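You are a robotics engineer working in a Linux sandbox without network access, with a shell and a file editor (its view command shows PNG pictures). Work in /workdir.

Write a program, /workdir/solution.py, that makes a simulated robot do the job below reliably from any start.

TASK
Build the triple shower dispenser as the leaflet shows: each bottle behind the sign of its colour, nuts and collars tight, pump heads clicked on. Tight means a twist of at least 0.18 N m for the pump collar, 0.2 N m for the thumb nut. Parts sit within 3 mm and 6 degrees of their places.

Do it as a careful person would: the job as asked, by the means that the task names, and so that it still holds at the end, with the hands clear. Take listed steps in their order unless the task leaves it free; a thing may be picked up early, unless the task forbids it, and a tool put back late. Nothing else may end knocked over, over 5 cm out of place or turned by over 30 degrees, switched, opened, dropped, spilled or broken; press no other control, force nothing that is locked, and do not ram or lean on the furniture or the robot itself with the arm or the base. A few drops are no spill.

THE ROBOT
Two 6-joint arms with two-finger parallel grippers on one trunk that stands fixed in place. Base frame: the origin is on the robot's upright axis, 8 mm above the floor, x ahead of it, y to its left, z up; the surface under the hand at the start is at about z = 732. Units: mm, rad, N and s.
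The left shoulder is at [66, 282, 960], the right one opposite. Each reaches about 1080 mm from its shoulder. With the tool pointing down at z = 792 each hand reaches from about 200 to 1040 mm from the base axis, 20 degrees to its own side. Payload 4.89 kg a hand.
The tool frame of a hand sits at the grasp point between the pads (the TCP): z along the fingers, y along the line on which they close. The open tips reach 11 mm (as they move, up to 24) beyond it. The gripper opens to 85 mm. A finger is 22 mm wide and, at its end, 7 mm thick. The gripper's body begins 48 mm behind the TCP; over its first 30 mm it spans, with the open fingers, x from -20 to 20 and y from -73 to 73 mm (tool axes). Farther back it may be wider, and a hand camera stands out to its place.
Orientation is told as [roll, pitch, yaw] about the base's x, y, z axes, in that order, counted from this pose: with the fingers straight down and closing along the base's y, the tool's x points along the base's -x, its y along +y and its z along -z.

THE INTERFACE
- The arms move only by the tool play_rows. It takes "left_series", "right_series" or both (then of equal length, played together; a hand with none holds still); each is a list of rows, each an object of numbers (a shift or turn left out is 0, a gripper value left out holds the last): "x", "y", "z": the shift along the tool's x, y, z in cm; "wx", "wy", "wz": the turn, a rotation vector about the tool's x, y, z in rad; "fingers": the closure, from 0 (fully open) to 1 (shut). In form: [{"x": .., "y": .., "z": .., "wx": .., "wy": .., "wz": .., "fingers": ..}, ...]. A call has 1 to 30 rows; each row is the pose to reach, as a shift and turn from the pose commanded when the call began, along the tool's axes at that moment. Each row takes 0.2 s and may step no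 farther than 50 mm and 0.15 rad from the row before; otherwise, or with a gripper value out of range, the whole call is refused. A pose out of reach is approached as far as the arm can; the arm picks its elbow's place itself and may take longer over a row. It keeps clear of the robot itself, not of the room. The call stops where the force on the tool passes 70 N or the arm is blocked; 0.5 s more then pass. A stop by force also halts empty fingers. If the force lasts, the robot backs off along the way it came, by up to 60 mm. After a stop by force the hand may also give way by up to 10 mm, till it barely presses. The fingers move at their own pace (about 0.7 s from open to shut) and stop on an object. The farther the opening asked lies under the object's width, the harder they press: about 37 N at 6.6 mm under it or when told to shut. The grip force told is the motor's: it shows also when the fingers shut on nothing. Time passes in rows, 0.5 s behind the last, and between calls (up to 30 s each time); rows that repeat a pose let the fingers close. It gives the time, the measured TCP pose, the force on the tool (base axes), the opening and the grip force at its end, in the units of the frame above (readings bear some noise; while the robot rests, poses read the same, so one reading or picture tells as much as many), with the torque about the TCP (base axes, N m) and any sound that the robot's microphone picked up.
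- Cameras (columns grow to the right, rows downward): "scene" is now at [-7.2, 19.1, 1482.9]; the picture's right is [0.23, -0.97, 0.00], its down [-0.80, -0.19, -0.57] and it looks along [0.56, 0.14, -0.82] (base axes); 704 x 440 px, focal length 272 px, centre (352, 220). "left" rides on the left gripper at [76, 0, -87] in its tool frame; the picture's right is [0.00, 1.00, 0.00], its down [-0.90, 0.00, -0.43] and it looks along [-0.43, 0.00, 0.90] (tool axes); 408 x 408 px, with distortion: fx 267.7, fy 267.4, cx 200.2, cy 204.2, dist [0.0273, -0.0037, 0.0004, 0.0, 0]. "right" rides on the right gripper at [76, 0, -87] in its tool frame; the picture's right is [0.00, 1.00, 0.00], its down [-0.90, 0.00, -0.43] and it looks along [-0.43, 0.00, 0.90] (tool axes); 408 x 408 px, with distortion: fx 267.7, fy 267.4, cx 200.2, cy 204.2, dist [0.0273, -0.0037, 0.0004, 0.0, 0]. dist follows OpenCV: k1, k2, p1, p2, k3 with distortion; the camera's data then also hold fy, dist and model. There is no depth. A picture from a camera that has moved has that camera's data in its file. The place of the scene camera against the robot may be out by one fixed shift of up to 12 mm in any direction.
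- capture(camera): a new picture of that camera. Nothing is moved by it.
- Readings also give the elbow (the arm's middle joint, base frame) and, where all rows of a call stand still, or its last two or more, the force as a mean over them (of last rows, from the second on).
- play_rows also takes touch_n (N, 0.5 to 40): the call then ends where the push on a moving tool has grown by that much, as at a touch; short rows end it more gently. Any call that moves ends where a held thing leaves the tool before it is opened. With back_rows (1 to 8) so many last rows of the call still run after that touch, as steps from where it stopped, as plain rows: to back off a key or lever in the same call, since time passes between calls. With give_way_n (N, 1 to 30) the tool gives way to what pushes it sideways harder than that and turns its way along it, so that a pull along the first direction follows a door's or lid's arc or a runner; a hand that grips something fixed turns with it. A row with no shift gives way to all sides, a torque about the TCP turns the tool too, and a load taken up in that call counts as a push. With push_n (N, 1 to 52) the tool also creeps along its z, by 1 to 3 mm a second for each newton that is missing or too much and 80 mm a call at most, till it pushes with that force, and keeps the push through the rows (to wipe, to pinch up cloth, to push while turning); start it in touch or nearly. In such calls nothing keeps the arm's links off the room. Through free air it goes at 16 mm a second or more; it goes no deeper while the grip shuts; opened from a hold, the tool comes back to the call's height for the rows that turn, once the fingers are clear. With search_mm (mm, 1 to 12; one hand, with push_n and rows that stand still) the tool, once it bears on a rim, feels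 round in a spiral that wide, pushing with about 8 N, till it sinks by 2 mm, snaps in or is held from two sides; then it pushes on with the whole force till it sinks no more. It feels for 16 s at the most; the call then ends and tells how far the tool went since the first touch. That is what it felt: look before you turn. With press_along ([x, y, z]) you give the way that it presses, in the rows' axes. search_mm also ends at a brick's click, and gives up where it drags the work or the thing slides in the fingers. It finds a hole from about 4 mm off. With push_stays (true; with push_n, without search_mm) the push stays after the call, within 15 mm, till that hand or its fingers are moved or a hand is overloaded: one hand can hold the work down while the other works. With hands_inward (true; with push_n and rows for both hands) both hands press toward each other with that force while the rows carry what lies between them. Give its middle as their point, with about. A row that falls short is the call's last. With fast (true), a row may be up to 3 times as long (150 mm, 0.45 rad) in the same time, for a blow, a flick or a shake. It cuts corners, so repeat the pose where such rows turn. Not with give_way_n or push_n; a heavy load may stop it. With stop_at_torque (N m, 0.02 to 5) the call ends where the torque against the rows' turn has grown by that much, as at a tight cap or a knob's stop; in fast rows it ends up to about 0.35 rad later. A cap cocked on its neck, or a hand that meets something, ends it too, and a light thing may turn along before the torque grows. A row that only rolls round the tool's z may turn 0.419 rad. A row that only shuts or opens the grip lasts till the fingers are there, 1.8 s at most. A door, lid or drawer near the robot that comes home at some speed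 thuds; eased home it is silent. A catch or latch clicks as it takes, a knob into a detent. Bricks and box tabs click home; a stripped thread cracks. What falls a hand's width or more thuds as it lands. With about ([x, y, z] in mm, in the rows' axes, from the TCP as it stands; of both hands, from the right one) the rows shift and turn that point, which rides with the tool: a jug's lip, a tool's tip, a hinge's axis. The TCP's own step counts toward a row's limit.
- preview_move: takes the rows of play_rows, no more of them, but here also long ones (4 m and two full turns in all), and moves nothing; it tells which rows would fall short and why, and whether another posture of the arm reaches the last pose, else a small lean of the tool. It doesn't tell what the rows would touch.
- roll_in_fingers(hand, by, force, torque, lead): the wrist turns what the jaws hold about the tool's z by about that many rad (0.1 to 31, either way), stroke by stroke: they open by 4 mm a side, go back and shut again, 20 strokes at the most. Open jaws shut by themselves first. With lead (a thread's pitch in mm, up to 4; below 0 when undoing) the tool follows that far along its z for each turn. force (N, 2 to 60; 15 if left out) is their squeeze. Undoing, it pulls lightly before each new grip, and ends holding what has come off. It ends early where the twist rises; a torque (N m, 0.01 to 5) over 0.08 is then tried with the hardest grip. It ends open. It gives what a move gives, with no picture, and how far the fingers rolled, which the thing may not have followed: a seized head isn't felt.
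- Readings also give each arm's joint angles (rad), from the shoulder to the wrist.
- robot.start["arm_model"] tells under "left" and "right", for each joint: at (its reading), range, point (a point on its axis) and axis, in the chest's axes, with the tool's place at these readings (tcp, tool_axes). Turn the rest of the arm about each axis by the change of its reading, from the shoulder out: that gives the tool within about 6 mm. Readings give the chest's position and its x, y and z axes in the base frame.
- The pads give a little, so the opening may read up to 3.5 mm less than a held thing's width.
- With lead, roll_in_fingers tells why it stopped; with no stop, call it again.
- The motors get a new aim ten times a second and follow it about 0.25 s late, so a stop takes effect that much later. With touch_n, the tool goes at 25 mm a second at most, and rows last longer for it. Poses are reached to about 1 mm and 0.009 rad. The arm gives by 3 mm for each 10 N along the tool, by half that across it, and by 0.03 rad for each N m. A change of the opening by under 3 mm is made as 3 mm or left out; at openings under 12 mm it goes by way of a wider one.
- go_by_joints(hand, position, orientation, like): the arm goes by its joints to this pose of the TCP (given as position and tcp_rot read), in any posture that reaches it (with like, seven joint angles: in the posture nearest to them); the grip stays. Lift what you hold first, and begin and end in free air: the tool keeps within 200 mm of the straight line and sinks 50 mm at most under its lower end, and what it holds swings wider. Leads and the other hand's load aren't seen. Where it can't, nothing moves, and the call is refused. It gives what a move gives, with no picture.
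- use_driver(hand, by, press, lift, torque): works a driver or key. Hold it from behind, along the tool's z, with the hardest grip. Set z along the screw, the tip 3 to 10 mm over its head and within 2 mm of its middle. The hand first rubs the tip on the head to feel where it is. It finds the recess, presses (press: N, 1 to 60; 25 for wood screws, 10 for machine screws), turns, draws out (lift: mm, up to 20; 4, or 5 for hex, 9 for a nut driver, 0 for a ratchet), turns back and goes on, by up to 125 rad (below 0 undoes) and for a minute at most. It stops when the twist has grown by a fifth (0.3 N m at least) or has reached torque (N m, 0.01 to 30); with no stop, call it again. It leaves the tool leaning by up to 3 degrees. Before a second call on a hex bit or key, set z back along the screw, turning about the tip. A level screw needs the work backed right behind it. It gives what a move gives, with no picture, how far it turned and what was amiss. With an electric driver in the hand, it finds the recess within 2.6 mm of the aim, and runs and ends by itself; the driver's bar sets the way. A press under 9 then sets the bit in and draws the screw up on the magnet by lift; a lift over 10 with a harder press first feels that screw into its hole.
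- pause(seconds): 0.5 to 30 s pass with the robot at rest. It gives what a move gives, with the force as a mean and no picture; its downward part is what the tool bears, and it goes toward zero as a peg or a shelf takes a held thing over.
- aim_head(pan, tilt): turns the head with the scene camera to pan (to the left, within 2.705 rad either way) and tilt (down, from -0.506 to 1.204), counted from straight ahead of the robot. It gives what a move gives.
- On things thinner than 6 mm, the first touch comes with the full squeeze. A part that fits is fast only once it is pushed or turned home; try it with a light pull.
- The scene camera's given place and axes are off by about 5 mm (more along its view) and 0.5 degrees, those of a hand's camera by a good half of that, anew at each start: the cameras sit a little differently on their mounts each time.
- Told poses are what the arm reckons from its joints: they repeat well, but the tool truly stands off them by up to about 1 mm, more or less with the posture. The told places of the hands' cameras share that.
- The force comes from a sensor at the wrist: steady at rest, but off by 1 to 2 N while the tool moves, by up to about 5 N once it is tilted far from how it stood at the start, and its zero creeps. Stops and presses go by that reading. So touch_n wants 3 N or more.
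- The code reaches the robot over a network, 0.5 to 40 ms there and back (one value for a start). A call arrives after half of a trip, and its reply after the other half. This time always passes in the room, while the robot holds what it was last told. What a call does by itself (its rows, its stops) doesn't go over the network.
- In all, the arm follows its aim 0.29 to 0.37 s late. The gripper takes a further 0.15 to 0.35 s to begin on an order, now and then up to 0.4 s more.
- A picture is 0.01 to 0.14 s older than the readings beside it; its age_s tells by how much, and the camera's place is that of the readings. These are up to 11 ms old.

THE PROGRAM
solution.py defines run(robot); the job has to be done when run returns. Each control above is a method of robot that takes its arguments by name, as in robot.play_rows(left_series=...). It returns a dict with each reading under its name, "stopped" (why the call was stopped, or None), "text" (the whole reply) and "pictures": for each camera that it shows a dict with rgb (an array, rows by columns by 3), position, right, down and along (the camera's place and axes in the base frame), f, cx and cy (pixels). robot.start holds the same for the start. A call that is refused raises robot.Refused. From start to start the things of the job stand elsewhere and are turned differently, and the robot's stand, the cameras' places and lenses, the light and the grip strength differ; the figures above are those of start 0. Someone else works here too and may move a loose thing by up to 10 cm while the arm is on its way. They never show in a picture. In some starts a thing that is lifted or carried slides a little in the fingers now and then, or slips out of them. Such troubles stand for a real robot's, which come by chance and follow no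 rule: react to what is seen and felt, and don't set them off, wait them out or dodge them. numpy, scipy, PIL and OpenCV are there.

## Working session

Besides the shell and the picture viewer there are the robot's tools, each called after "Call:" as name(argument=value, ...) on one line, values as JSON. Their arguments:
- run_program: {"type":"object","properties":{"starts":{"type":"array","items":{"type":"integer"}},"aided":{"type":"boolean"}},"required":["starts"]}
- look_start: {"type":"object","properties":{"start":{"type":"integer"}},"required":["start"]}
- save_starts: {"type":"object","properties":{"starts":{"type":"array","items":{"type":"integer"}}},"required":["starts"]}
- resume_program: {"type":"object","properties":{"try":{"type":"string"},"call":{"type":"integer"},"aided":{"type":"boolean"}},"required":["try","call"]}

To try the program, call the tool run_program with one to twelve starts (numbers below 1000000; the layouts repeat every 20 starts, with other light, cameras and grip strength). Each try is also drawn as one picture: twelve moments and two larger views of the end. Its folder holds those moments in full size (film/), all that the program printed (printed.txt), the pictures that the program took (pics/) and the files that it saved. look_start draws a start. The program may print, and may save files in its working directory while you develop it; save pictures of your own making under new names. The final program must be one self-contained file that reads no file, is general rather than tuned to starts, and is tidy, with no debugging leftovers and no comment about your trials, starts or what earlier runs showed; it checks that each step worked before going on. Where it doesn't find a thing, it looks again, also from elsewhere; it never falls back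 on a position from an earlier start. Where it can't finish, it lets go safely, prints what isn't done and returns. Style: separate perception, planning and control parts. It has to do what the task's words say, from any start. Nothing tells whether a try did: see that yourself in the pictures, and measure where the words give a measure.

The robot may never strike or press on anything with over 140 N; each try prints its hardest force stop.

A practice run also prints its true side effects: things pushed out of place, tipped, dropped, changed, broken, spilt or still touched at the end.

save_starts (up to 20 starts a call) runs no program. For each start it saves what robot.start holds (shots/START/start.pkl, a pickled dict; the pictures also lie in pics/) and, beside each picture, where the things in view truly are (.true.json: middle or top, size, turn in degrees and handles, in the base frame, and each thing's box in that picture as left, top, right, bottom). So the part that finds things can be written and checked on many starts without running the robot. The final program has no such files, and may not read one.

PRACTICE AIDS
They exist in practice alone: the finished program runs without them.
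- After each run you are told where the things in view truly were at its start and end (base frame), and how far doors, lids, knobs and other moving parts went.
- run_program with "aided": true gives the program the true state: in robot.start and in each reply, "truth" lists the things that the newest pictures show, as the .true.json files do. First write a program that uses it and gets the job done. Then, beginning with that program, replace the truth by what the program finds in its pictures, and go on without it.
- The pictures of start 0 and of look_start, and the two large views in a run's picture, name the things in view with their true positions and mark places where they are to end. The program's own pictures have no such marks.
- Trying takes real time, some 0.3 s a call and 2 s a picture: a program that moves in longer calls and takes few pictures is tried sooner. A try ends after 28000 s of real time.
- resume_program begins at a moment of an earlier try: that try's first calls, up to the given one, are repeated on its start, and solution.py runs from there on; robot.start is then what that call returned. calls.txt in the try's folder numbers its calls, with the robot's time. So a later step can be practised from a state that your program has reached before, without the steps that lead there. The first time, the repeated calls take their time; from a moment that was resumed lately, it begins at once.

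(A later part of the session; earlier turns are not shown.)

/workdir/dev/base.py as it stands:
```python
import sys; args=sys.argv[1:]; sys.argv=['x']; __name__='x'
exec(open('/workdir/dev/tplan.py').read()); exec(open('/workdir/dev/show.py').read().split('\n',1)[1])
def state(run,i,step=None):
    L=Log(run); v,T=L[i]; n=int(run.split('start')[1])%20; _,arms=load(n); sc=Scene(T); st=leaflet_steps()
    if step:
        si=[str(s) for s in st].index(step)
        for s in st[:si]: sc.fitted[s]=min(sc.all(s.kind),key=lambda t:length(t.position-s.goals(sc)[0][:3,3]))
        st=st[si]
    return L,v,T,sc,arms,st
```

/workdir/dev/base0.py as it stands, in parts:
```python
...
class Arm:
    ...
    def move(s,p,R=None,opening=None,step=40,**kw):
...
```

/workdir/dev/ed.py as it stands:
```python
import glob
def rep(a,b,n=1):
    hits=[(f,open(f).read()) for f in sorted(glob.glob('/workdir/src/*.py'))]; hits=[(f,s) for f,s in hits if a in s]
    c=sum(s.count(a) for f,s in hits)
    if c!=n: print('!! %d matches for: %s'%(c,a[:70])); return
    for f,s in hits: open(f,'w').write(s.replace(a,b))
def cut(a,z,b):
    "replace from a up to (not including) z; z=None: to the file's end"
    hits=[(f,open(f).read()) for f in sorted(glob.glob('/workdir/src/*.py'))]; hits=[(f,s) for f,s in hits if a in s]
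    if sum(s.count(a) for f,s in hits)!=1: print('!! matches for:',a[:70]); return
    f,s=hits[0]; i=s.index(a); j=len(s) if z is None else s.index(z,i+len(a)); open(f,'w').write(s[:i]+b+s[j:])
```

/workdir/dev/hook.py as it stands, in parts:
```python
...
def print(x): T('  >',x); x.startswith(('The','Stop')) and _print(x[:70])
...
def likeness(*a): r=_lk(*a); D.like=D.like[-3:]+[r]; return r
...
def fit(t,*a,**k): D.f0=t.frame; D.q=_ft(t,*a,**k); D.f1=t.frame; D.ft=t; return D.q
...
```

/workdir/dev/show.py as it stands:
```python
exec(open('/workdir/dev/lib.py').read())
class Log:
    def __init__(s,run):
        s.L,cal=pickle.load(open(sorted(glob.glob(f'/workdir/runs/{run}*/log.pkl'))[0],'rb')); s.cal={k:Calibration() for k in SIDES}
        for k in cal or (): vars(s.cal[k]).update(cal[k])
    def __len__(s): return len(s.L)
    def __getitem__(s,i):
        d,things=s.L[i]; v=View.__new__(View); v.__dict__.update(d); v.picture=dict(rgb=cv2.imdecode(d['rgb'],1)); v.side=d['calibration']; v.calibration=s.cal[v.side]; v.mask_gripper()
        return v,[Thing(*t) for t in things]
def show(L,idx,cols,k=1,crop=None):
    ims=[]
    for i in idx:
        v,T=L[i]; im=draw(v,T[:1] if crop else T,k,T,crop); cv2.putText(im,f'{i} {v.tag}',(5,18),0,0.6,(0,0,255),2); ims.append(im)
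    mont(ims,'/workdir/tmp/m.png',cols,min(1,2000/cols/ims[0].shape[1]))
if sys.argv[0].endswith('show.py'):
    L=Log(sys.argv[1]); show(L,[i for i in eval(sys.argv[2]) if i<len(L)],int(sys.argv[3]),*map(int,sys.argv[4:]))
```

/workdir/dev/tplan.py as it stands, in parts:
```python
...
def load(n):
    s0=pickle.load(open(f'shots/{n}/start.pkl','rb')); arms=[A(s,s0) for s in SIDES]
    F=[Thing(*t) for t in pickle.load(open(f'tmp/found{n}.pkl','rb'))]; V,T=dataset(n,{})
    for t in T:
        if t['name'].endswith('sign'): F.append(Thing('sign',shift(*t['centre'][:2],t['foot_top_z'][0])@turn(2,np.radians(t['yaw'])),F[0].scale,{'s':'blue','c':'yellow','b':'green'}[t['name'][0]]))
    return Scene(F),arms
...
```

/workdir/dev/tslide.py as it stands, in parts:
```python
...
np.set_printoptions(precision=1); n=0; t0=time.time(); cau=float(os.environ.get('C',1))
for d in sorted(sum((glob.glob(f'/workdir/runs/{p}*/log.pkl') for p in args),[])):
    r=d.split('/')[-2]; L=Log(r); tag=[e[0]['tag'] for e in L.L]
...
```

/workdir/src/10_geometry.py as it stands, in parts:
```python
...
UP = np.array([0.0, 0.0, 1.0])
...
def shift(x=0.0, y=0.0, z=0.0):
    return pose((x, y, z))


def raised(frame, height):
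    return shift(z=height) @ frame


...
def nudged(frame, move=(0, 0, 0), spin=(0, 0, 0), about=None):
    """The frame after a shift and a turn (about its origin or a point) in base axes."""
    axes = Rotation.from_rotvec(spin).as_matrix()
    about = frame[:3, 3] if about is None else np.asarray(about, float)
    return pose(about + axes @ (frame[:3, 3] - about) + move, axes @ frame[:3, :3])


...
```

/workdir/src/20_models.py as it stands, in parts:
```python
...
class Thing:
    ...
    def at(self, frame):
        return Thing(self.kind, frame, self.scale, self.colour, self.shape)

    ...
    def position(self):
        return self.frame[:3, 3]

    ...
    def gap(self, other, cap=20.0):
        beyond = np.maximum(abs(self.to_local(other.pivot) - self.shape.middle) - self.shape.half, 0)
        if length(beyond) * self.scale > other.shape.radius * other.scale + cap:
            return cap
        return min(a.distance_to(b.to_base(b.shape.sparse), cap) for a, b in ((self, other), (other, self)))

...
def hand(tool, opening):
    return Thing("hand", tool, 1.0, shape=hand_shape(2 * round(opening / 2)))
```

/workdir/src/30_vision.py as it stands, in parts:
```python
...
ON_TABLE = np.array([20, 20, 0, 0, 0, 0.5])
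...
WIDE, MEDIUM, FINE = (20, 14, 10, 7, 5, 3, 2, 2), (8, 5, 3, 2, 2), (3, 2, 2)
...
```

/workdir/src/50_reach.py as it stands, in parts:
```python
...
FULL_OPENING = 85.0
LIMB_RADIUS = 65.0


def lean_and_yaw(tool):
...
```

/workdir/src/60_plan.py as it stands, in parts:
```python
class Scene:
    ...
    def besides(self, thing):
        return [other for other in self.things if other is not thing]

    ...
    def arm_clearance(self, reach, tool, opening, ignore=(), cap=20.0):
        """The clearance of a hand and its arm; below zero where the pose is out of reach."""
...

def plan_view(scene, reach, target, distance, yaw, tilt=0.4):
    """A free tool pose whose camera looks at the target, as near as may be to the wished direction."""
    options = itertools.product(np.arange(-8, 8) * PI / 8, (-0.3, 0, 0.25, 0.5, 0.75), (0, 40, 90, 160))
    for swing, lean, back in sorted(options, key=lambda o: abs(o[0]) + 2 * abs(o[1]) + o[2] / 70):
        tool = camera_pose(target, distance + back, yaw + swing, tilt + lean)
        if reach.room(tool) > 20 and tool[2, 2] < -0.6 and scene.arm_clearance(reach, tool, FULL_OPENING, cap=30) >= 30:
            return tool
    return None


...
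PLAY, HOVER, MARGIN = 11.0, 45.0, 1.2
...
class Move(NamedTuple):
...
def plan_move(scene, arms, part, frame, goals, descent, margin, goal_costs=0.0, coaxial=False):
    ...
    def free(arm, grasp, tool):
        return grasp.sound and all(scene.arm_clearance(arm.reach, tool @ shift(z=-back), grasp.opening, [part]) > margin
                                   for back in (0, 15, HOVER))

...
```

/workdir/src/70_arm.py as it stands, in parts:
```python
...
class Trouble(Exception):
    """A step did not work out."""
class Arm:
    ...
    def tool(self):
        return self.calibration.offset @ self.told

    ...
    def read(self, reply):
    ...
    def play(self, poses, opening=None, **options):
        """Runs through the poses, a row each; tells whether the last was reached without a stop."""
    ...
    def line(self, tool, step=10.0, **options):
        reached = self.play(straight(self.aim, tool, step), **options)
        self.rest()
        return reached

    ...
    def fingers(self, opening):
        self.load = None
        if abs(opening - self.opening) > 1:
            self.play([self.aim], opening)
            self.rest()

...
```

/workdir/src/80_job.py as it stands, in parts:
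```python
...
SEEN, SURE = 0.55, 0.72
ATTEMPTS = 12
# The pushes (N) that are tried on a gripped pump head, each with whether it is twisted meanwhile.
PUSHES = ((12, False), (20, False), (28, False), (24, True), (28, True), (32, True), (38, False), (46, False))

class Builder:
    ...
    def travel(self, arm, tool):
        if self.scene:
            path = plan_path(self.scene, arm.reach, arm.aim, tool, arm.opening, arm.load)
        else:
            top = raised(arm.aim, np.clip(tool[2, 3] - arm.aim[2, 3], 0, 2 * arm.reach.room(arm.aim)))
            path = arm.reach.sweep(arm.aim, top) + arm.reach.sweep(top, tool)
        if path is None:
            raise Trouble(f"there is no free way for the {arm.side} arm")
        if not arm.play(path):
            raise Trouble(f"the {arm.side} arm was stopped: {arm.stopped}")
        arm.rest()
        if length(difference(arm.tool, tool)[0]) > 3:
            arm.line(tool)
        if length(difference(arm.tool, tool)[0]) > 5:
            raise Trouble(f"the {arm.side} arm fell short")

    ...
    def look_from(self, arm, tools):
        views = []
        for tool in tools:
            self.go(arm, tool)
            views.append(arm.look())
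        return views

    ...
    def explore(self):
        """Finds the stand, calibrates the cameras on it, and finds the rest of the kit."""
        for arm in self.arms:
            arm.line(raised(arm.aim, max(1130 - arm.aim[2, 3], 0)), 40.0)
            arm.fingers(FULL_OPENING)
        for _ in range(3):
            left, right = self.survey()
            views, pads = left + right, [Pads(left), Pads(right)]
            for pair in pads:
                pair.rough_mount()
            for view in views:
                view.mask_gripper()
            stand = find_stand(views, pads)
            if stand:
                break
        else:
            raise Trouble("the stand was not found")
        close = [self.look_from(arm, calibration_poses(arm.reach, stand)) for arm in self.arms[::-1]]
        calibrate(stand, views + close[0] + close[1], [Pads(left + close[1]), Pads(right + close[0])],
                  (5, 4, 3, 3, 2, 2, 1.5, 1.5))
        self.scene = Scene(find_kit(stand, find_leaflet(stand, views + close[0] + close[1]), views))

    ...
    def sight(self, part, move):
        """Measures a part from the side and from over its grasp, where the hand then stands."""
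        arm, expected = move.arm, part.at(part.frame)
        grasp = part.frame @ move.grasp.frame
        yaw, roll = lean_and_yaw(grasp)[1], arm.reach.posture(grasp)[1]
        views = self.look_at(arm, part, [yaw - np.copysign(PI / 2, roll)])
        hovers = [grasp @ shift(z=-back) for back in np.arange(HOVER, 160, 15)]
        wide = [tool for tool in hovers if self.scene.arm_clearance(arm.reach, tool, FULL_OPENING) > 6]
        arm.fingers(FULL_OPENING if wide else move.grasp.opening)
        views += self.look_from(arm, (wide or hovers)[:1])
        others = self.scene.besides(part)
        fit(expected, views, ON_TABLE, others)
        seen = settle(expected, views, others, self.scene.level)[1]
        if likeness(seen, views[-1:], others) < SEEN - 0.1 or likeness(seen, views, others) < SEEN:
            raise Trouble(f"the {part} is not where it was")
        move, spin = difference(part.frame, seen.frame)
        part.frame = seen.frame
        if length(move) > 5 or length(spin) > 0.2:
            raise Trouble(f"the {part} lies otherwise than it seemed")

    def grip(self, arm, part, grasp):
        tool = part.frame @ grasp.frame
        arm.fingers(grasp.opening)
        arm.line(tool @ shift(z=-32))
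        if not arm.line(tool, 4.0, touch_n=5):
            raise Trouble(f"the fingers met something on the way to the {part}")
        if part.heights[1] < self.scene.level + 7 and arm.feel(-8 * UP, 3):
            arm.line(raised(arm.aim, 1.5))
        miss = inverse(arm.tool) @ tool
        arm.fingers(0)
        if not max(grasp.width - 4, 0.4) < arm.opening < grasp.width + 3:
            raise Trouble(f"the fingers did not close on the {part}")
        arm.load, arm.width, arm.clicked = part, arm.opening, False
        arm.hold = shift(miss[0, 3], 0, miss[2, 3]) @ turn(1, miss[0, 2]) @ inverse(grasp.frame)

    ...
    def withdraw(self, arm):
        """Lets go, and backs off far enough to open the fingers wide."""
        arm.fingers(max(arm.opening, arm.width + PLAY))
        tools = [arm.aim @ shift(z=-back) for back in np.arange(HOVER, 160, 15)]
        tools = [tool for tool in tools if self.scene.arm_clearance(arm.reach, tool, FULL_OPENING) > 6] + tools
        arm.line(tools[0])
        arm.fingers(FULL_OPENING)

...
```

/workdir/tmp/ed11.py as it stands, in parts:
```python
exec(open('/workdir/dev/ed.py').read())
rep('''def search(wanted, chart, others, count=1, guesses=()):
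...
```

View /workdir/tmp/m.png

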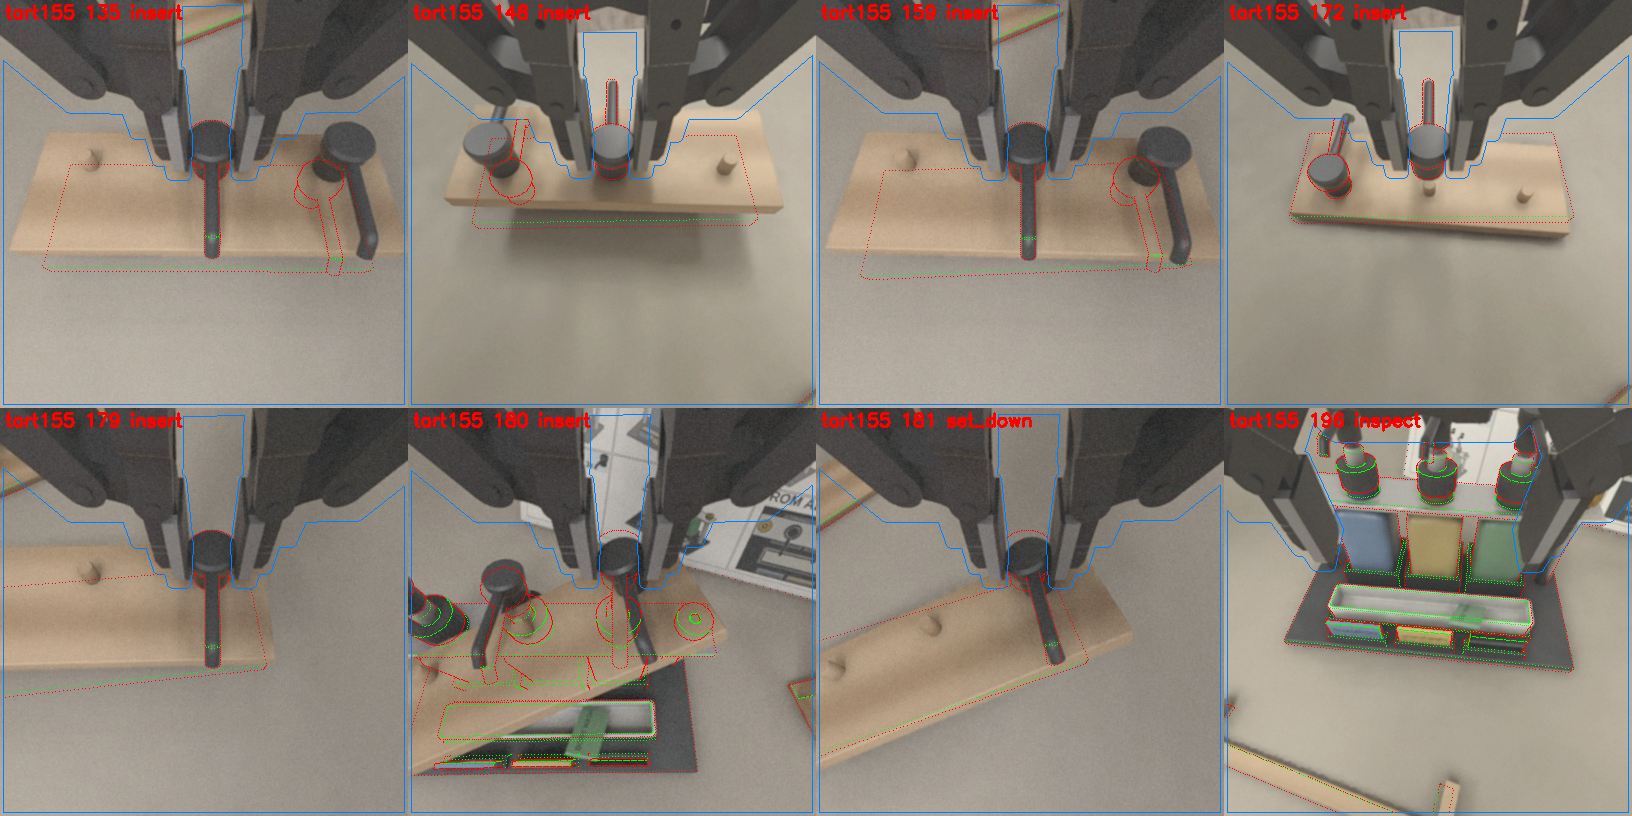

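```bash
cd /workdir && cat src/30_vision.py | sed -n 95,209p; grep -n "SEATS\b" -A4 src/45_find.py | head -20; grep -n '"board"\|"holder"\|"rack"\|"rest"\|"trestle"' src/20_models.py; ls runs | tr '\n' ' ' | cut -c1-2000
```

```text
        return {name: (255 * paint).astype(np.uint8) for name, paint in zip(PAINTS, paints)}

    def painted(self, paint, pixels):
        return sample(self.paints[paint], pixels) / np.float32(255)


def ramp(value, zero, one):
    return np.clip((value - zero) / (one - zero), 0, 1)


def sample(image, pixels):
    pixels = np.asarray(pixels, np.float32)
    return cv2.remap(image, pixels[..., 0], pixels[..., 1], cv2.INTER_LINEAR, borderMode=cv2.BORDER_REPLICATE)


class Outline:
    """The edge points of a thing that one view shows."""

    def __init__(self, thing, view, others=(), masked=True):
        shape, eye = thing.shape, thing.to_local(view.eye)
        sight = eye - shape.points
        front_a, front_b = (sight * shape.normal_a).sum(1) > 0, (sight * shape.normal_b).sum(1) > 0
        index = np.flatnonzero((front_a != front_b) | (shape.sharp & front_a))
        points = thing.to_base(shape.points[index])
        pixels, depth = view.project(points)
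        keep = (depth > 20) & (view.sees(pixels) if masked else True)
        if keep.any():
            keep[keep] = ~shape.hides(eye, shape.points[index[keep]])
        for other in others:
            if other is not thing and keep.any():
                keep[keep] = ~other.hides(view.eye, points[keep])
        index, points, pixels, depth = index[keep], points[keep], pixels[keep], depth[keep]
        axes = thing.frame[:3, :3]
        along = view.project(points + 0.5 * shape.tangents[index] @ axes.T)[0] - pixels
        normals = unit(along)[:, ::-1] * (1, -1)
        outward = view.project(points + 0.5 * (shape.normal_a + shape.normal_b)[index] @ axes.T)[0] - pixels
        self.normals = normals * np.where((normals * outward).sum(1) < 0, -1, 1)[:, None]
        self.index, self.points, self.pixels, self.depth = index, points, pixels, depth
        self.thing, self.view, self.rim = thing, view, (front_a != front_b)[index]
        self.sizes = 2 * length(along) * shape.sizes[index] * thing.scale

    def gradients(self):
        """How many pixels each point moves along its normal for a shift of 1 mm along each base axis."""
        flat = (self.pixels - self.view.centre) / self.view.focal
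        local = np.column_stack([self.normals, -(self.normals * flat).sum(1)])
        return (local * self.view.focal[0] / self.depth[:, None]) @ self.view.camera[:3, :3].T

    def match(self, reach):
        """For each point the best edge within reach: its offset (pixels), its strength, and how well its paints suit."""
        if not len(self.points):
            return np.zeros((3, 0))
        steps = np.arange(-np.ceil(2 * reach) - 5, np.ceil(2 * reach) + 6) / 2
        line = self.pixels[:, None] + steps[:, None] * self.normals[:, None]
        aside = (self.normals[:, ::-1] * (1, -1))[:, None]
        tones = sum(sample(self.view.tones, line[:, 2:-2] + way * aside) for way in (-1.8, 0, 1.8)) / 3
        strength = length(tones[:, 4:] - tones[:, :-4]) / np.sqrt(3)
        before, here, after = strength[:, :-2], strength[:, 1:-1], strength[:, 2:]
        steps = steps[5:-5]
        worth = np.sqrt(here) * np.exp(-0.7 * (steps / reach) ** 2) * ((here >= before) & (here > after))
        suits = np.ones_like(worth)
        if reach > 3:
            paint = self.view.painted(self.thing.paint, line)
            suits = 0.12 + 0.88 * self.rim[:, None] * paint[:, :-10] * (1 - 0.8 * paint[:, 10:])
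        worth = worth * suits
        best = np.arange(len(worth)), worth.argmax(1)
        bend = np.maximum(2 * here[best] - before[best] - after[best], 1e-6)
        offsets = steps[best[1]] + np.clip(0.25 * (after[best] - before[best]) / bend, -0.25, 0.25)
        return offsets, here[best] * (worth[best] > 0), suits[best]

    def evidence(self, reach):
        """The offsets to the picture's edges, with a robust weight for each."""
        offsets, strength, suits = self.match(reach)
        trust = suits * strength ** 2 / (strength ** 2 + 10.0 ** 2) / (1 + (offsets / (0.38 * reach)) ** 2)
        return offsets, trust * self.sizes * np.where(self.rim, 1.0, 0.5)


def fit(thing, views, freedom, others=(), reaches=MEDIUM, axes=None, riders=()):
    """Moves a thing, with all that rides on it, onto its edges in the views.

    The freedom tells how far it may be off, in mm and rad, along and about the given axes (else the base's).
    """
    axes = np.eye(3) if axes is None else axes
    freedom, moved = np.asarray(freedom, float), np.zeros(6)
    for reach in reaches:
        normal, pull = np.eye(6), -moved
        pivot = thing.pivot
        for view, member in itertools.product(views, (thing, *riders)):
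            outline = Outline(member, view, others)
            offsets, weights = outline.evidence(reach)
            gradients = outline.gradients()
            rows = np.hstack([gradients @ axes, np.cross(outline.points - pivot, gradients) @ axes]) * freedom
            normal = normal + 0.5 * rows.T @ (rows * weights[:, None])
            pull = pull + 0.5 * rows.T @ (weights * offsets)
        step = np.linalg.solve(normal, pull)
        moved = moved + step
        move, spin = (step * freedom).reshape(2, 3) @ axes.T
        if SYMMETRY.get(thing.kind) == ANY_TURN:
            spin = spin - thing.frame[:3, 2] * (thing.frame[:3, 2] @ spin)
        for member in (thing, *riders):
            member.frame = nudged(member.frame, move, spin, pivot)
    return agreement(thing, views, others, riders)


def agreement(thing, views, others=(), riders=()):
    """The share of a thing's visible outline that lies on edges in the pictures."""
    found, total = 0.0, 10.0
    for view, member in itertools.product(views, (thing, *riders)):
        outline = Outline(member, view, others)
        offsets, strength, _ = outline.match(2.5)
        sizes, spread = outline.sizes * np.where(outline.rim, 1.0, 0.3), np.hypot(0.8, 0.4 * view.focal[0] / outline.depth)
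        found += sizes @ (np.clip(strength / 6 - 0.3, 0, 1) * np.exp(-0.5 * (offsets / spread) ** 2))
        total += sizes.sum()
    return found / total


151:    fixture, seats = SEATS.get(wanted.kind, (None, ()))
152-    frames = list(guesses) + [other.place(*seat) for other in others if other.kind == fixture for seat in seats]
153-    for index, (down, height) in enumerate(RESTS.get(wanted.kind, [(-UP, 0)])):
154-        places = chart.candidates(wanted.resting(down, chart.level + height * wanted.scale), count + 12)
155-        frames += [frame for _, frame in places if stands_free(wanted.at(frame), others)][:count + 2 * (index == 0)]
59:    "rack": Shape([block(89, 17, 97.7, 109.2), block(89, 32, 0, 5.8), block(4, 17, 5, 99, -85), block(4, 17, 5, 99, 85)]),
60:    "holder": Shape([block(100, 20, 0, 5.8), block(100, 3.2, 4, 15, y=5.9), block(100, 3.2, 4, 15, y=-5.9)]),
61:    "board": Shape([block(86, 32, 0, 10)]),
62:    "trestle": Shape([block(99, 6, 0, 5), block(5, 32, 0, 15, -99), block(5, 32, 0, 15, 99)]),
67:            "rack": "wood", "holder": "wood", "board": "wood", "trestle": "wood",
73:SEATS = {"sign": ("holder", [(x + dx, 0, 5.5) for x in (-68, 0, 68) for dx in (-7, 0, 7)]),
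74:         "insert": ("rack", [(x, 0, 8.5) for x in (-55, 0, 55)])}
75:NESTED = ({"insert", "rack"}, {"insert", "bottle"}, {"insert", "bar"}, {"insert", "collar"}, {"insert", "head"},
76:          {"bar", "stand"}, {"bar", "bottle"}, {"bar", "trestle"}, {"head", "board"}, {"nut", "stand"}, {"collar", "bottle"})
002_start0 003_start0 005_start0 006_start0 007_start0 008_start0 008_start1 008_start2 008_start3 008_start4 008_start5 008_start6 008_start7 008_start8 008_start9 009_start10 009_start11 009_start12 009_start13 009_start14 009_start15 009_start16 009_start17 009_start18 009_start19 010_start0 011_start0 012_start0 013_start0 014_start0 015_start0 016_start0 016_start1 016_start3 017_start0 018_start0 019_start0 019_start1 019_start4 019_start5 019_start6 019_start7 020_start10 020_start13 020_start14 020_start15 020_start16 020_start2 020_start8 020_start9 021_start2 022_start1 022_start2 023_start1 024_start1 025_start1 026_start13 026_start8 027_start10 027_start14 027_start15 027_start5 027_start6 027_start9 028_start105 028_start106 030_start120 030_start121 030_start122 030_start123 030_start129 030_start130 030_start131 030_start132 030_start145 031_start132 032_start132 033_start132 034_start145 035_start145 036_start145 037_start145 038_start144 038_start147 038_start148 038_start153 038_start154 038_start155 038_start156 038_start157 038_start158 
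```

```bash
cd /workdir && grep -n "^ON_TABLE\|^NEARBY\|^ANY_WAY\|^WIDE\|^MEDIUM\|^FINE" src/*.py; sed -n '/^def likeness/,/^def settle/p' src/4*.py; cat > dev/talong.py <<'EOF'
exec(open('/workdir/dev/base.py').read())
import glob,os
for d in sorted(sum((glob.glob(f'/workdir/runs/{p}*') for p in args),[])):
    r=os.path.basename(d); L=Log(r); o={}
    for i in range(1,len(L)):
        if L.L[i][0]['tag'] in('insert','lift') and L.L[i-1][0]['tag']=='sight':
            v,T=L[i]; p=T[0]; p0=L[i-1][1][0]
            fx=[t for t in T[1:] if t.paint=='wood' and p0.gap(t)<3]
            if not fx: continue
            f=fx[0]; others=[t for t in T if t is not f]; h=p.position[2]-p0.position[2]
            a=f.at(f.frame); b=f.at(raised(f.frame,h))
            fit(a,[v],ON_TABLE,others,WIDE); fit(b,[v],(3,3,3,.06,.06,.1),others,WIDE)
            o.setdefault(f.kind,[]).append('%d:%.2f/%.2f'%(i,likeness(a,[v],others),likeness(b,[v],others)))
    print(r[9:],*[k[0]+' '+' '.join(x).replace('0.','.') for k,x in o.items()],sep=' | ')
EOF
python3 dev/talong.py 038 030
```

```text
src/30_vision.py:4:NEARBY = np.array([3, 3, 0, 0, 0, 0.03])
src/30_vision.py:5:ON_TABLE = np.array([20, 20, 0, 0, 0, 0.5])
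src/30_vision.py:7:ANY_WAY = np.array([20, 20, 10, 0.3, 0.3, 0.5])
src/30_vision.py:8:WIDE, MEDIUM, FINE = (20, 14, 10, 7, 5, 3, 2, 2), (8, 5, 3, 2, 2), (3, 2, 2)
def likeness(thing, views, others=()):
    """How well a thing's outline and paint agree with the views, from 0 to 1."""
    found, total = 0.0, 1e-6
    for view in views:
        outline = Outline(thing, view, others)
        if outline.rim.any():
            inside = [(outline.pixels - way * outline.normals)[outline.rim] for way in (2, 4)]
            found += outline.sizes[outline.rim] @ view.painted(thing.paint, inside).max(0)
            total += outline.sizes[outline.rim].sum()
    return agreement(thing, views, others) * ramp(found / total, 0.0, 0.5)


class Chart:
    """Maps of a part of the table at several heights: edges by direction, and paints, merged from several views."""

    def __init__(self, views, level, low, high, cell):
        self.views, self.level, self.low, self.cell = views, level, np.array(low, float), cell
        self.size = np.ceil((np.array(high) - low) / cell).astype(int)
        self.margin = round(120 / cell)
        self.features = [self._features(view) for view in views]
        self.layers = {}

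    def _features(self, view):
        """The weighted maps of what one view shows of the table, and the cell at their corner."""
        xs, ys = (self.low[i] + self.cell * np.arange(-self.margin, self.size[i] + self.margin) for i in (0, 1))
        points = np.stack(np.broadcast_arrays(xs, ys[:, None], self.level), -1)
        pixels, depth = view.project(points)
        shown = cv2.erode((view.sees(pixels) & (depth > 30)).astype(np.uint8), None)
        left, top, width, height = cv2.boundingRect(shown)
        points, pixels, shown = (image[top:top + height + 1, left:left + width + 1] for image in (points, pixels, shown))
        rgb = sample(cv2.GaussianBlur(view.rgb, (0, 0), 0.7), pixels)
        tone = np.log(rgb + 0.25 * view.white.astype(np.float32))
        tone = 2 * tone - tone.mean(2, keepdims=True)
        dx, dy = cv2.Sobel(tone, -1, 1, 0, scale=0.25), cv2.Sobel(tone, -1, 0, 1, scale=0.25)
        xx, xy, yy = ((a * b).mean(2) for a, b in ((dx, dx), (dx, dy), (dy, dy)))
        angles = np.arange(DIRECTIONS, dtype=np.float32) * 2 * PI / DIRECTIONS
        edges = ((xx - yy)[..., None] * np.cos(angles) + 2 * xy[..., None] * np.sin(angles))
        edges = np.maximum(edges / (xx + yy + 0.06 ** 2)[..., None], 0) ** 2
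        edges = 0.5 * edges + 0.5 * cv2.dilate(edges, None)
        weight = shown * ((view.eye[2] - self.level) / length(points - view.eye) ** 2 * 400) ** 3
        maps = np.dstack([edges, *(view.painted(paint, pixels) for paint in PAINTS), np.ones_like(xx)])
        return maps * weight[..., None].astype(np.float32), np.array([left, top]) - self.margin

    def layer(self, height):
        height = 6 * round(height / 6)
        if height not in self.layers:
            total = 0
            for view, (features, corner) in zip(self.views, self.features):
                zoom = (view.eye[2] - self.level) / (view.eye[2] - self.level - height)
                offset = (view.eye[:2] - self.low) / self.cell * (1 - zoom) - corner
                total += cv2.warpAffine(features, np.column_stack([np.eye(2) * zoom, offset]),
                                        self.size.tolist(), flags=cv2.INTER_LINEAR | cv2.WARP_INVERSE_MAP)
            total *= 255 / (total[..., -1:] + 0.002)
            maps = np.moveaxis(total[..., :-1], -1, 0).astype(np.uint8)
            maps[:, [0, -1]] = maps[:, :, [0, -1]] = 0
            self.layers[height] = maps
        return self.layers[height]

    def probes(self, thing, count=60):
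        """Points on the thing's outline as seen from above, with their normals and a point just inside each."""
        shape, axes = thing.shape, thing.frame[:3, :3]
        up_a, up_b = shape.normal_a @ axes[2] > 0.05, shape.normal_b @ axes[2] > 0.05
        index = np.flatnonzero(((up_a != up_b) | (shape.sharp & up_a)) & (abs(shape.tangents @ axes[2]) < 0.95))
        index = index[~shape.hides(thing.to_local(thing.pivot + 3000 * UP), shape.points[index])]
        edges = np.cumsum(shape.sizes[index])
        index = index[np.searchsorted(edges, (np.arange(count) * 0.618 % 1) * edges[-1])]
        inside = shape.points[index] - 1.8 * (shape.normal_a + shape.normal_b)[index]
        normals = bearing(shape.tangents[index] @ axes.T) + PI / 2
        return thing.to_base(shape.points[index]), normals, thing.to_base(inside), shape.owner[index] >= 0

    def candidates(self, thing, count):
        """The likeliest places of a thing that keeps its height and tilt, but may be anywhere and turned any way."""
        points, normals, insides, solid = self.probes(thing)
        middle = thing.pivot
        extent = length((points - middle)[:, :2]).max()
        paint = DIRECTIONS + PAINTS.index(thing.paint)
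        first = np.argmax(solid)
        painted = self.layer(insides[first, 2] - self.level)[paint] > 50
        found = []
        for yaw in np.linspace(0, 2 * PI, int(np.ceil(2 * PI * extent / (1.6 * self.cell))), endpoint=False):
            spin = turn(2, yaw)[:2, :2] / self.cell
            direction = np.round((normals + yaw) / PI * DIRECTIONS).astype(int) % DIRECTIONS

            def lookup(point, channel):
                column, row = np.clip(cells + np.round(spin @ (point - middle)[:2]).astype(int), 0, self.size - 1).T
                return self.layer(point[2] - self.level)[channel, row, column] / 255

            cells = np.argwhere(painted & (self.layer(points[first, 2] - self.level)[direction[first]] > 25))[:, ::-1]
            cells = cells - np.round(spin @ (points[first] - middle)[:2]).astype(int)
            edge_sum, paint_sum = np.zeros((2, len(cells)))
            for i in range(len(points)):
                edge_sum += lookup(points[i], direction[i])
                paint_sum += lookup(insides[i], paint) if solid[i] else 0
                if i in (7, 19, len(points) - 1):
                    best = np.argsort(-edge_sum * (paint_sum + 1))[:{7: 1500, 19: 200}.get(i, 8 * count)]
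                    cells, edge_sum, paint_sum = cells[best], edge_sum[best], paint_sum[best]
            scores = edge_sum / len(points) * np.sqrt(paint_sum / solid.sum())
            found.append(np.column_stack([scores, self.low + cells * self.cell, np.full(len(cells), yaw)]))
        found, places = np.vstack(found), []
        while len(found) and len(places) < count:
            score, x, y, yaw = found[found[:, 0].argmax()]
            places.append((score, nudged(thing.frame, (x - middle[0], y - middle[1], 0), yaw * UP, middle)))
            found = found[(length(found[:, 1:3] - (x, y)) > 12)]
        return places


class Pads:
    """The edges of a hand's open finger pads, in a blend of several of its pictures that washes out the scene."""
    SHAPE = Shape([block(11, 3.5, -25, 11, y=y) for y in (-46.05, 46.05)], step=1.0)

    def __init__(self, views):
        first, blend = views[0], np.percentile([view.rgb for view in views], 70, axis=0)
        self.view = View(dict(first.picture, rgb=blend), first.told_tool, first.opening, first.calibration)

    def outline(self):
        outline = Outline(Thing("pads", self.view.tool, 1.0, shape=self.SHAPE), self.view, masked=False)
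        x, y, z = self.SHAPE.points[outline.index].T
        outline.sizes = outline.sizes * (outline.rim & (abs(y) < 43) & (z > -22) & ((abs(x) < 8) | (z < 8)))
        return outline

    def rough_mount(self):
        """Tries all shifts of the camera for the one that has the pads' outline dark inside and light outside."""
        def contrast(shifts):
            pixels = view.project(points - (shifts @ view.camera[:3, :3].T)[:, None])[0]
            return np.minimum(sample(light, pixels + 2 * normals) - sample(light, pixels - 2 * normals), 0.8).sum(1)

        view = self.view
        view.calibration.mount = np.eye(4)
        outline, light = self.outline(), np.log(view.rgb.mean(2) + 5)
        points, normals = outline.points[outline.sizes > 0], outline.normals[outline.sizes > 0]
        shifts = np.array(list(itertools.product(np.arange(-10, 10.1, 0.8), repeat=3)))
        view.calibration.mount = pose(shifts[np.hstack([contrast(some) for some in np.split(shifts, 26)]).argmax()])


def calibrate(stand, views, pads, reaches):
    """Adjusts the stand's place and size, the cameras' mounts and the offset between the arms together."""
    freedom = np.r_[5, 5, 10, 0.1, 0.05, 1, 1, 1, np.tile([3, 3, 3, 0.007, 0.007, 0.007], 2)]
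    hands = {pair.view.calibration: (sign, slice(first, first + 6)) for pair, sign, first in zip(pads, (1, -1), (8, 14))}
    for reach in reaches:
        normal, pull = np.eye(20), np.zeros(20)
        pull[5:8] = -pads[0].view.calibration.offset[:3, 3]
        for index, outline in enumerate([Outline(stand, view) for view in views] + [pair.outline() for pair in pads]):
            on_stand, view = index < len(views), outline.view
            offsets, weights = outline.evidence(reach if on_stand else min(reach, 3))
            gradients, axes, (sign, columns) = outline.gradients(), view.camera[:3, :3], hands[view.calibration]
            rows = np.zeros((len(offsets), 20))
            rows[:, columns] = -np.hstack([gradients @ axes, np.cross(outline.points - view.eye, gradients) @ axes])
            if on_stand:
                levers = outline.points - stand.position
                rows[:, :8] = np.column_stack([gradients, np.cross(levers, gradients)[:, 2],
                                               (levers * gradients).sum(1), -sign * gradients])
            rows, weights = rows * freedom, weights * (1 if on_stand else 10)
            normal += rows.T @ (rows * weights[:, None])
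            pull += rows.T @ (weights * offsets)
        step = np.linalg.solve(normal, pull) * freedom
        stand.frame = nudged(stand.frame, step[:3], step[3] * UP)
        stand.scale *= 1 + step[4]
        for calibration, (sign, columns) in hands.items():
            calibration.offset = nudged(calibration.offset, sign * step[5:8])
            calibration.mount = calibration.mount @ nudged(np.eye(4), *np.split(step[columns], 2))


# =============================================================================
# PERCEPTION: finding the things
# =============================================================================
TABLE_GUESS = 738.0
TABLE_AREA = (200, -650), (1200, 800)
KIT = ([("rack", None, 1), ("holder", None, 1), ("bar", None, 1)] + [("bottle", colour, 1) for colour in COLOUR_ORDER]
       + [("tray", None, 1), ("collar", None, 3), ("nut", None, 2), ("head", None, 3), ("board", None, 1), ("insert", None, 3)])


def find_stand(views, pads):
    """Finds the stand and calibrates the cameras on it; None where it is not seen."""
    chart = Chart(views, TABLE_GUESS, (250, -450), (1100, 550), 4.0)
    places = [(score, Thing("stand", frame, scale)) for scale in np.arange(0.92, 1.09, 0.04)
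              for score, frame in chart.candidates(Thing("stand", shift(z=TABLE_GUESS), scale), 1)]
    calibrations = [pair.view.calibration for pair in pads]
    rough, results = [dict(vars(calibration)) for calibration in calibrations], []

    def restore(states):
        for calibration, state in zip(calibrations, states):
            vars(calibration).update(state)

    for (_, guess), angle in itertools.product(ranked(places)[:2], (0, PI)):
        restore(rough)
        stand = guess.at(guess.frame @ turn(2, angle))
        calibrate(stand, views, pads, (8, 6, 4, 3, 2))
        results.append((agreement(stand, views), stand, [dict(vars(calibration)) for calibration in calibrations]))
    _, stand, states = ranked(results + [(0.55, None, rough)])[0]
    restore(states)
    return stand


def find_leaflet(stand, views):
    """The leaflet leans behind the stand, where the pictures show the most print on white."""
    def print_on_white(view):
        light, patch = np.log(cv2.GaussianBlur(view.rgb.mean(2), (0, 0), 0.8) + 10), np.ones((9, 9), np.uint8)
        ink = cv2.morphologyEx(light, cv2.MORPH_BLACKHAT, patch) > 0.1
        paper = cv2.dilate(view.paints["pale"], patch) / 255
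        return ((ramp(cv2.blur(ink * paper * view.clear, (21, 21)), 0, 0.1) - 0.5) * view.clear).astype(np.float32)

    def print_cover(places):
        x, y, yaw, scale = places.T[..., None]
        flat = (sheet[:, 0] + 1j * sheet[:, 1]) * scale * np.exp(1j * yaw) + x + 1j * y
        points = np.stack([flat.real, flat.imag, stand.position[2] + sheet[:, 2] * scale], -1)
        values = np.array([sample(image, view.project(points)[0]) for view, image in zip(views, prints)])
        return (values.sum(0) / ((values != 0).sum(0) + 0.3) * scale ** 2).mean(1)

    def best_near(place, spans, counts):
        places = place + list(itertools.product(*map(np.linspace, np.negative(spans), spans, counts)))
        return places[print_cover(places).argmax()]

    prints = [print_on_white(view) for view in views]
    sheet = np.array([(across, up, up) for across in np.linspace(-1, 1, 16) for up in np.linspace(0, 1, 10)])
    sheet, found = sheet * SHAPES["leaflet"].corners.max(0), []
    for yaw in np.linspace(-0.3, 0.3, 5) - PI / 2:
        rough = best_near(np.r_[stand.position[:2] + (270, 0), yaw, 0.98], (210, 400, 0, 0), (15, 17, 1, 1))
        for scale in (0.9, 0.96, 1.02):
            place = best_near(np.r_[rough[:3], scale], (30, 40, 0.05, 0), (7, 7, 3, 1))
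            leaflet = Thing("leaflet", shift(*place[:2], stand.position[2]) @ turn(2, place[2]), scale)
            on_edges = fit(leaflet, views, ON_TABLE, [stand], WIDE)
            place[:3] = *leaflet.position[:2], bearing(leaflet.frame[:3, 0])
            found.append((on_edges + 2 * print_cover(place[None])[0], leaflet))
    return ranked(found)[0][1]


def ranked(scored):
    return sorted(scored, key=lambda item: -item[0])


def nearest_views(thing, views):
    return sorted(views, key=lambda view: length(view.eye - thing.pivot) - 300 * view.sees(view.project(thing.pivot)[0]))[:4]


def plausibility(thing, others, level):
    """Less than 1 where a thing would be sunk in the table, or would hover or lean with nothing to bear it."""
    height = thing.heights[0] - level
    rests = [(unit(np.array(down)), rise) for down, rise in RESTS.get(thing.kind, [(-UP, 0)])]
    at_rest = any(-frame[2, :3] @ down > 0.998 - 0.008 * (abs(down[2]) < 0.99 and thing.kind != "sign") and abs(height - rise) < 2.5
                  for down, rise in rests for frame in alike(thing.kind, thing.frame))
    return (height > -2.5) * (1.0 if at_rest or any(thing.gap(other) < 4 for other in others) else 0.85)


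def settle(thing, views, others, level):
120 | h 32:.85/.85 41:.85/.93 50:.87/.94 | t 74:.37/.02 | r 92:.76/.20 98:.85/.15 104:.88/.26 | b 128:.73/.13 178:.41/.28 189:.43/.24 201:.73/.77 212:.56/.40 223:.72/.77 234:.26/.95 255:.34/.19
121 | h 29:.84/.83 38:.83/.92 47:.89/.94 | t 71:.69/.51 80:.47/.16 | r 98:.84/.25 104:.84/.18 110:.87/.20 | b 134:.79/.25 140:.95/.72 146:.92/.71
122 | h 43:.80/.87 52:.75/.27 61:.78/.93 | t 85:.47/.35 | r 103:.88/.14 109:.87/.10 115:.89/.15 | b 145:.78/.73 151:.58/.52 157:.55/.12
123 | h 32:.85/.87 41:.77/.88 50:.91/.95 | t 83:.36/.27 | r 101:.83/.07 107:.84/.34 121:.83/.33 | b 145:.81/.25 151:.69/.92 157:.84/.72
129 | h 32:.79/.83 41:.74/.91 50:.83/.94 | t 74:.48/.62 | r 100:.83/.10 106:.84/.29 112:.86/.13 | b 136:.70/.64 142:.72/.54 148:.76/.28
130 | h 32:.83/.85 41:.74/.87 50:.80/.91 | t 74:.29/.05 | r 92:.81/.16 98:.83/.12 104:.84/.14 | b 128:.37/.10 134:.43/.42 140:.76/.75
131 | h 29:.80/.69 38:.73/.89 47:.80/.93 | t 71:.60/.03 | r 89:.80/.19 95:.81/.20 101:.81/.21 | b 125:.87/.68 131:.91/.25 137:.73/.11
132 | h 29:.81/.79 38:.82/.94 47:.84/.87 | t 71:.56/.01 | r 89:.82/.29 95:.76/.20 101:.73/.42 | b 125:.70/.32 131:.30/.14 137:.70/.68
145 | h 32:.75/.89 41:.78/.79 50:.79/.91 | t 74:.00/.00 | r 98:.83/.22 104:.82/.08 110:.86/.05 | b 200:.62/.52 213:.40/.45 222:.73/.09
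144 | h 29:.88/.95 38:.87/.82 47:.91/.95 | t 71:.27/.52 | r 89:.82/.18 95:.83/.25 101:.87/.08 | b 125:.83/.22 132:.91/.74 139:.92/.75
147 | h 32:.79/.80 41:.77/.89 50:.87/.95 | t 74:.21/.01 | r 92:.83/.20 98:.85/.08 104:.87/.16 | b 136:.54/.14 143:.45/.70 150:.61/.70
148 | h 29:.84/.65 38:.78/.92 47:.84/.80 | t 71:.70/.46 | r 89:.84/.12 95:.84/.21 101:.84/.11 | b 125:.92/.70 132:.89/.65 139:.95/.95
153 | h 40:.80/.92 49:.84/.85 58:.84/.84 | t 82:.00/.00 | r 100:.80/.07 106:.81/.27 112:.83/.22 | b 136:.75/.27 143:.78/.76 150:.75/.68
154 | h 29:.55/.63 38:.73/.57 47:.53/.60 | t 89:.00/.00 | r 113:.79/.08 119:.78/.08 125:.80/.16 | b 149:.87/.89 156:.45/.27 163:.65/.24
155 | h 32:.55/.64 41:.81/.83 50:.90/.95 | t 74:.27/.22 | r 92:.80/.27 98:.81/.10 104:.82/.13 | b 128:.80/.47 135:.64/.87 148:.45/.79 159:.65/.87 172:.47/.03 179:.75/.95 190:.54/.28
156 | h 32:.84/.82 41:.77/.83 50:.81/.91 | t 74:.53/.13 | r 92:.84/.17 98:.84/.29 104:.85/.31 | b 128:.91/.95 135:.90/.94 142:.92/.23
157 | h 32:.83/.84 41:.77/.89 50:.83/.93 | t 74:.55/.04 | r 92:.87/.11 98:.86/.23 104:.87/.19 | b 128:.71/.70 135:.92/.14 142:.93/.60
158 | h 29:.83/.65 46:.81/.73 55:.84/.56 | t 96:.19/.05 | r 114:.83/.18 120:.82/.21 126:.84/.29 | b 150:.66/.25 157:.59/.36 164:.64/.29 173:.28/.74
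```

```bash
cd /workdir && cat > /tmp/e.py <<'EOF'
exec(open('/workdir/dev/ed.py').read())
rep('''for back in (0, 15, HOVER))''','''for back in (0, 15, 30, HOVER))''')
rep('''def plan_view(scene, reach, target''','''def final_descent(scene, path, bottom):
    """The index from which a path only sinks among the things on the table; at its end the lowest point is at the bottom."""
    heights = np.array([tool[2, 3] for tool in path])
    sinking = (np.diff(heights, prepend=np.inf) < -0.5) & (heights - heights[-1:] + bottom < scene.level + TALLEST)
    return len(path) - np.cumprod(sinking[::-1]).sum()


def plan_opening(scene, reach, tool, opening):
    """The nearest pose straight behind or above a tool pose where the hand has room to open wide, if the way is free."""
    for direction in (-tool[:3, 2], UP):
        for there in (nudged(tool, way * direction) for way in range(0, 120, 8)):
            if scene.arm_clearance(reach, there, FULL_OPENING) > 6:
                return there
            if scene.arm_clearance(reach, there, opening) < MARGIN:
                break
    return None


def plan_view(scene, reach, target''')
rep('''LIMB_RADIUS = 65.0
''','''LIMB_RADIUS = 65.0
TALLEST = 135.0
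''')
rep('''        if not arm.play(path):
            raise Trouble(f"the {arm.side} arm was stopped: {arm.stopped}")
''','''        lowest = arm.load.at(tool @ arm.hold) if arm.load else hand(tool, arm.opening)
        slow = final_descent(self.scene, path, lowest.heights[0]) if self.scene else len(path)
        if not (arm.play(path[:slow]) and arm.play(path[slow:], touch_n=GUARD)):
            raise Trouble(f"the {arm.side} arm was stopped: {arm.stopped}")
''')
rep('''ATTEMPTS = 12
''','''ATTEMPTS = 12
GUARD = 15.0
''')
cut('''        hovers = [grasp @ shift(z=-back)''','''        others = self.scene.besides(part)''','''        hover = grasp @ shift(z=-HOVER)
        wide = plan_opening(self.scene, arm.reach, hover, move.grasp.opening)
        arm.fingers(move.grasp.opening if wide is None else FULL_OPENING)
        views += self.look_from(arm, [hover if wide is None else wide])
''')
rep('''        arm.line(tool @ shift(z=-32))
        if not arm.line(tool, 4.0, touch_n=5):
''','''        if not (arm.line(tool @ shift(z=-HOVER), touch_n=GUARD) and arm.line(tool, 4.0, touch_n=5)):
''')
cut('''        tools = [arm.aim @ shift(z=-back) for back''','''        arm.fingers(FULL_OPENING)''','''        arm.line(arm.aim @ shift(z=-HOVER), touch_n=GUARD)
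        wide = plan_opening(self.scene, arm.reach, arm.aim, arm.opening)
        arm.line(raised(arm.aim, HOVER) if wide is None else wide, touch_n=GUARD)
''')
EOF
python3 /tmp/e.py; cat dev/x_jam.py; cat dev/drops.py
```

```text
def report(arm,seat,tag):
    t=min([t for t in arm.robot.capture(camera=arm.side)['truth'] if 'head' in t['name']]+[dict(centre=[0,0,0],tilt=-1,yaw=0,foot_top_z=[0,0])],key=lambda t:length(t['centre']-seat[:3,3]))
    T('@',tag,'z %.1f'%((arm.tool@arm.hold)[2,3]-seat[2,3]),'F',arm.force,'tq',100*np.array(arm.reply[arm.side+'_torque']),'true',t['tilt'],t['yaw'],'%.0f'%(t['foot_top_z'][0]-seat[2,3]),'CLICK'*arm.clicked)
def wiggle(arm,force,tilt,way,about):
    arm.play([nudged(arm.aim,way*r*np.array([np.cos(a),np.sin(a),0]),tilt*r*np.array([np.cos(a),np.sin(a),0]),about) for a,r in zip(np.arange(20)*PI/6,[.5]+[1]*13+[.5]+[0]*5)],push_n=force,press_along=(-arm.aim[2,:3]).tolist())

def _run(robot):
    steps=leaflet_steps(); b=load_state(robot,steps,'030_start145',144,'left head'); step=steps[-3]; arm=b.arms[0]; part=D.focus=b.scene.things[0]
    v=pickle.load(open('/workdir/runs/030_start145/log.pkl','rb'))[0][144][0]; arm.hold=inverse(arm.calibration.offset@v['told_tool'])@part.frame; arm.width=arm.opening
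    seat=step.goals(b.scene)[0]; top=seat[:3,3]+10*UP; arm.resting=False; arm.rest(); report(arm,seat,'land')
    def twist(f,a): arm.play([nudged(arm.aim,spin=a*w*UP,about=top) for w in np.r_[np.sin(np.arange(1,25)*PI/12),0,0,0]],push_n=f,press_along=(-arm.aim[2,:3]).tolist())
    #PRE
    b.withdraw(arm); report(arm,seat,'free'); part.frame=raised(seat,7); move=b.plan(part,step); b.sight(part,move); arm=move.arm; b.grip(arm,part,move.grasp); arm.load=None; report(arm,seat,'regrip')
    arm.line(raised(seat,part.position[2]-seat[2,3])@inverse(arm.hold)); report(arm,seat,'aligned')
    for f in (12,20,28):
        if not arm.clicked: arm.push_down(f); report(arm,seat,f)
    for f in (20,20,28,28):
        if not arm.clicked: twist(f,.5); report(arm,seat,('twist',f))
    b.withdraw(arm); report(arm,seat,'free'); b.verify(arm,step,part)

# ---- forced drops (dev)
KEYS=[661, 554, 546, 597, 550, 595, 525, 667, 538, 568, 537, 527, 585, 635, 558, 598, 530, 662, 593, 532]; FORCED=range(13,19)
_travel=Builder.travel; _do2=Builder.do; _init=Builder.__init__
def init(s,robot):
    _init(s,robot); k=robot.start['left_position'][0]; s.forced=any(abs(KEYS[n]-k)<.7 for n in FORCED) if FORCED else True; s.rng=np.random.default_rng(int(robot.start['pictures']['left']['rgb'].sum()))
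def travel(s,arm,tool):
    if arm.load and s.drop:
        s.drop=False; path=plan_path(s.scene,arm.reach,arm.aim,tool,arm.opening,arm.load); f=s.rng.uniform(0,.6); arm.play(path[:max(1,int(f*len(path)))]); T('    FORCED DROP %.2f'%f,arm.load.pivot-[0,0,s.scene.level],'stand',s.scene.stand.to_local(arm.load.pivot))
        arm.fingers(arm.opening+12); raise Trouble('forced drop')
    _travel(s,arm,tool)
def do(s,step,*a):
    s.drop=s.forced and (step.place[0]==0 or s.rng.random()<.6)
    if step.host and step.host not in s.scene.fitted: return
    if step.kind=='head' and not any(k.kind=='insert' and k.place[0]==step.place[0] for k in s.scene.fitted): return
    try: _do2(s,step,*a)
    except Trouble:
        if not s.forced: raise
Builder.__init__,Builder.travel,Builder.do=init,travel,do
ATTEMPTS=7
```

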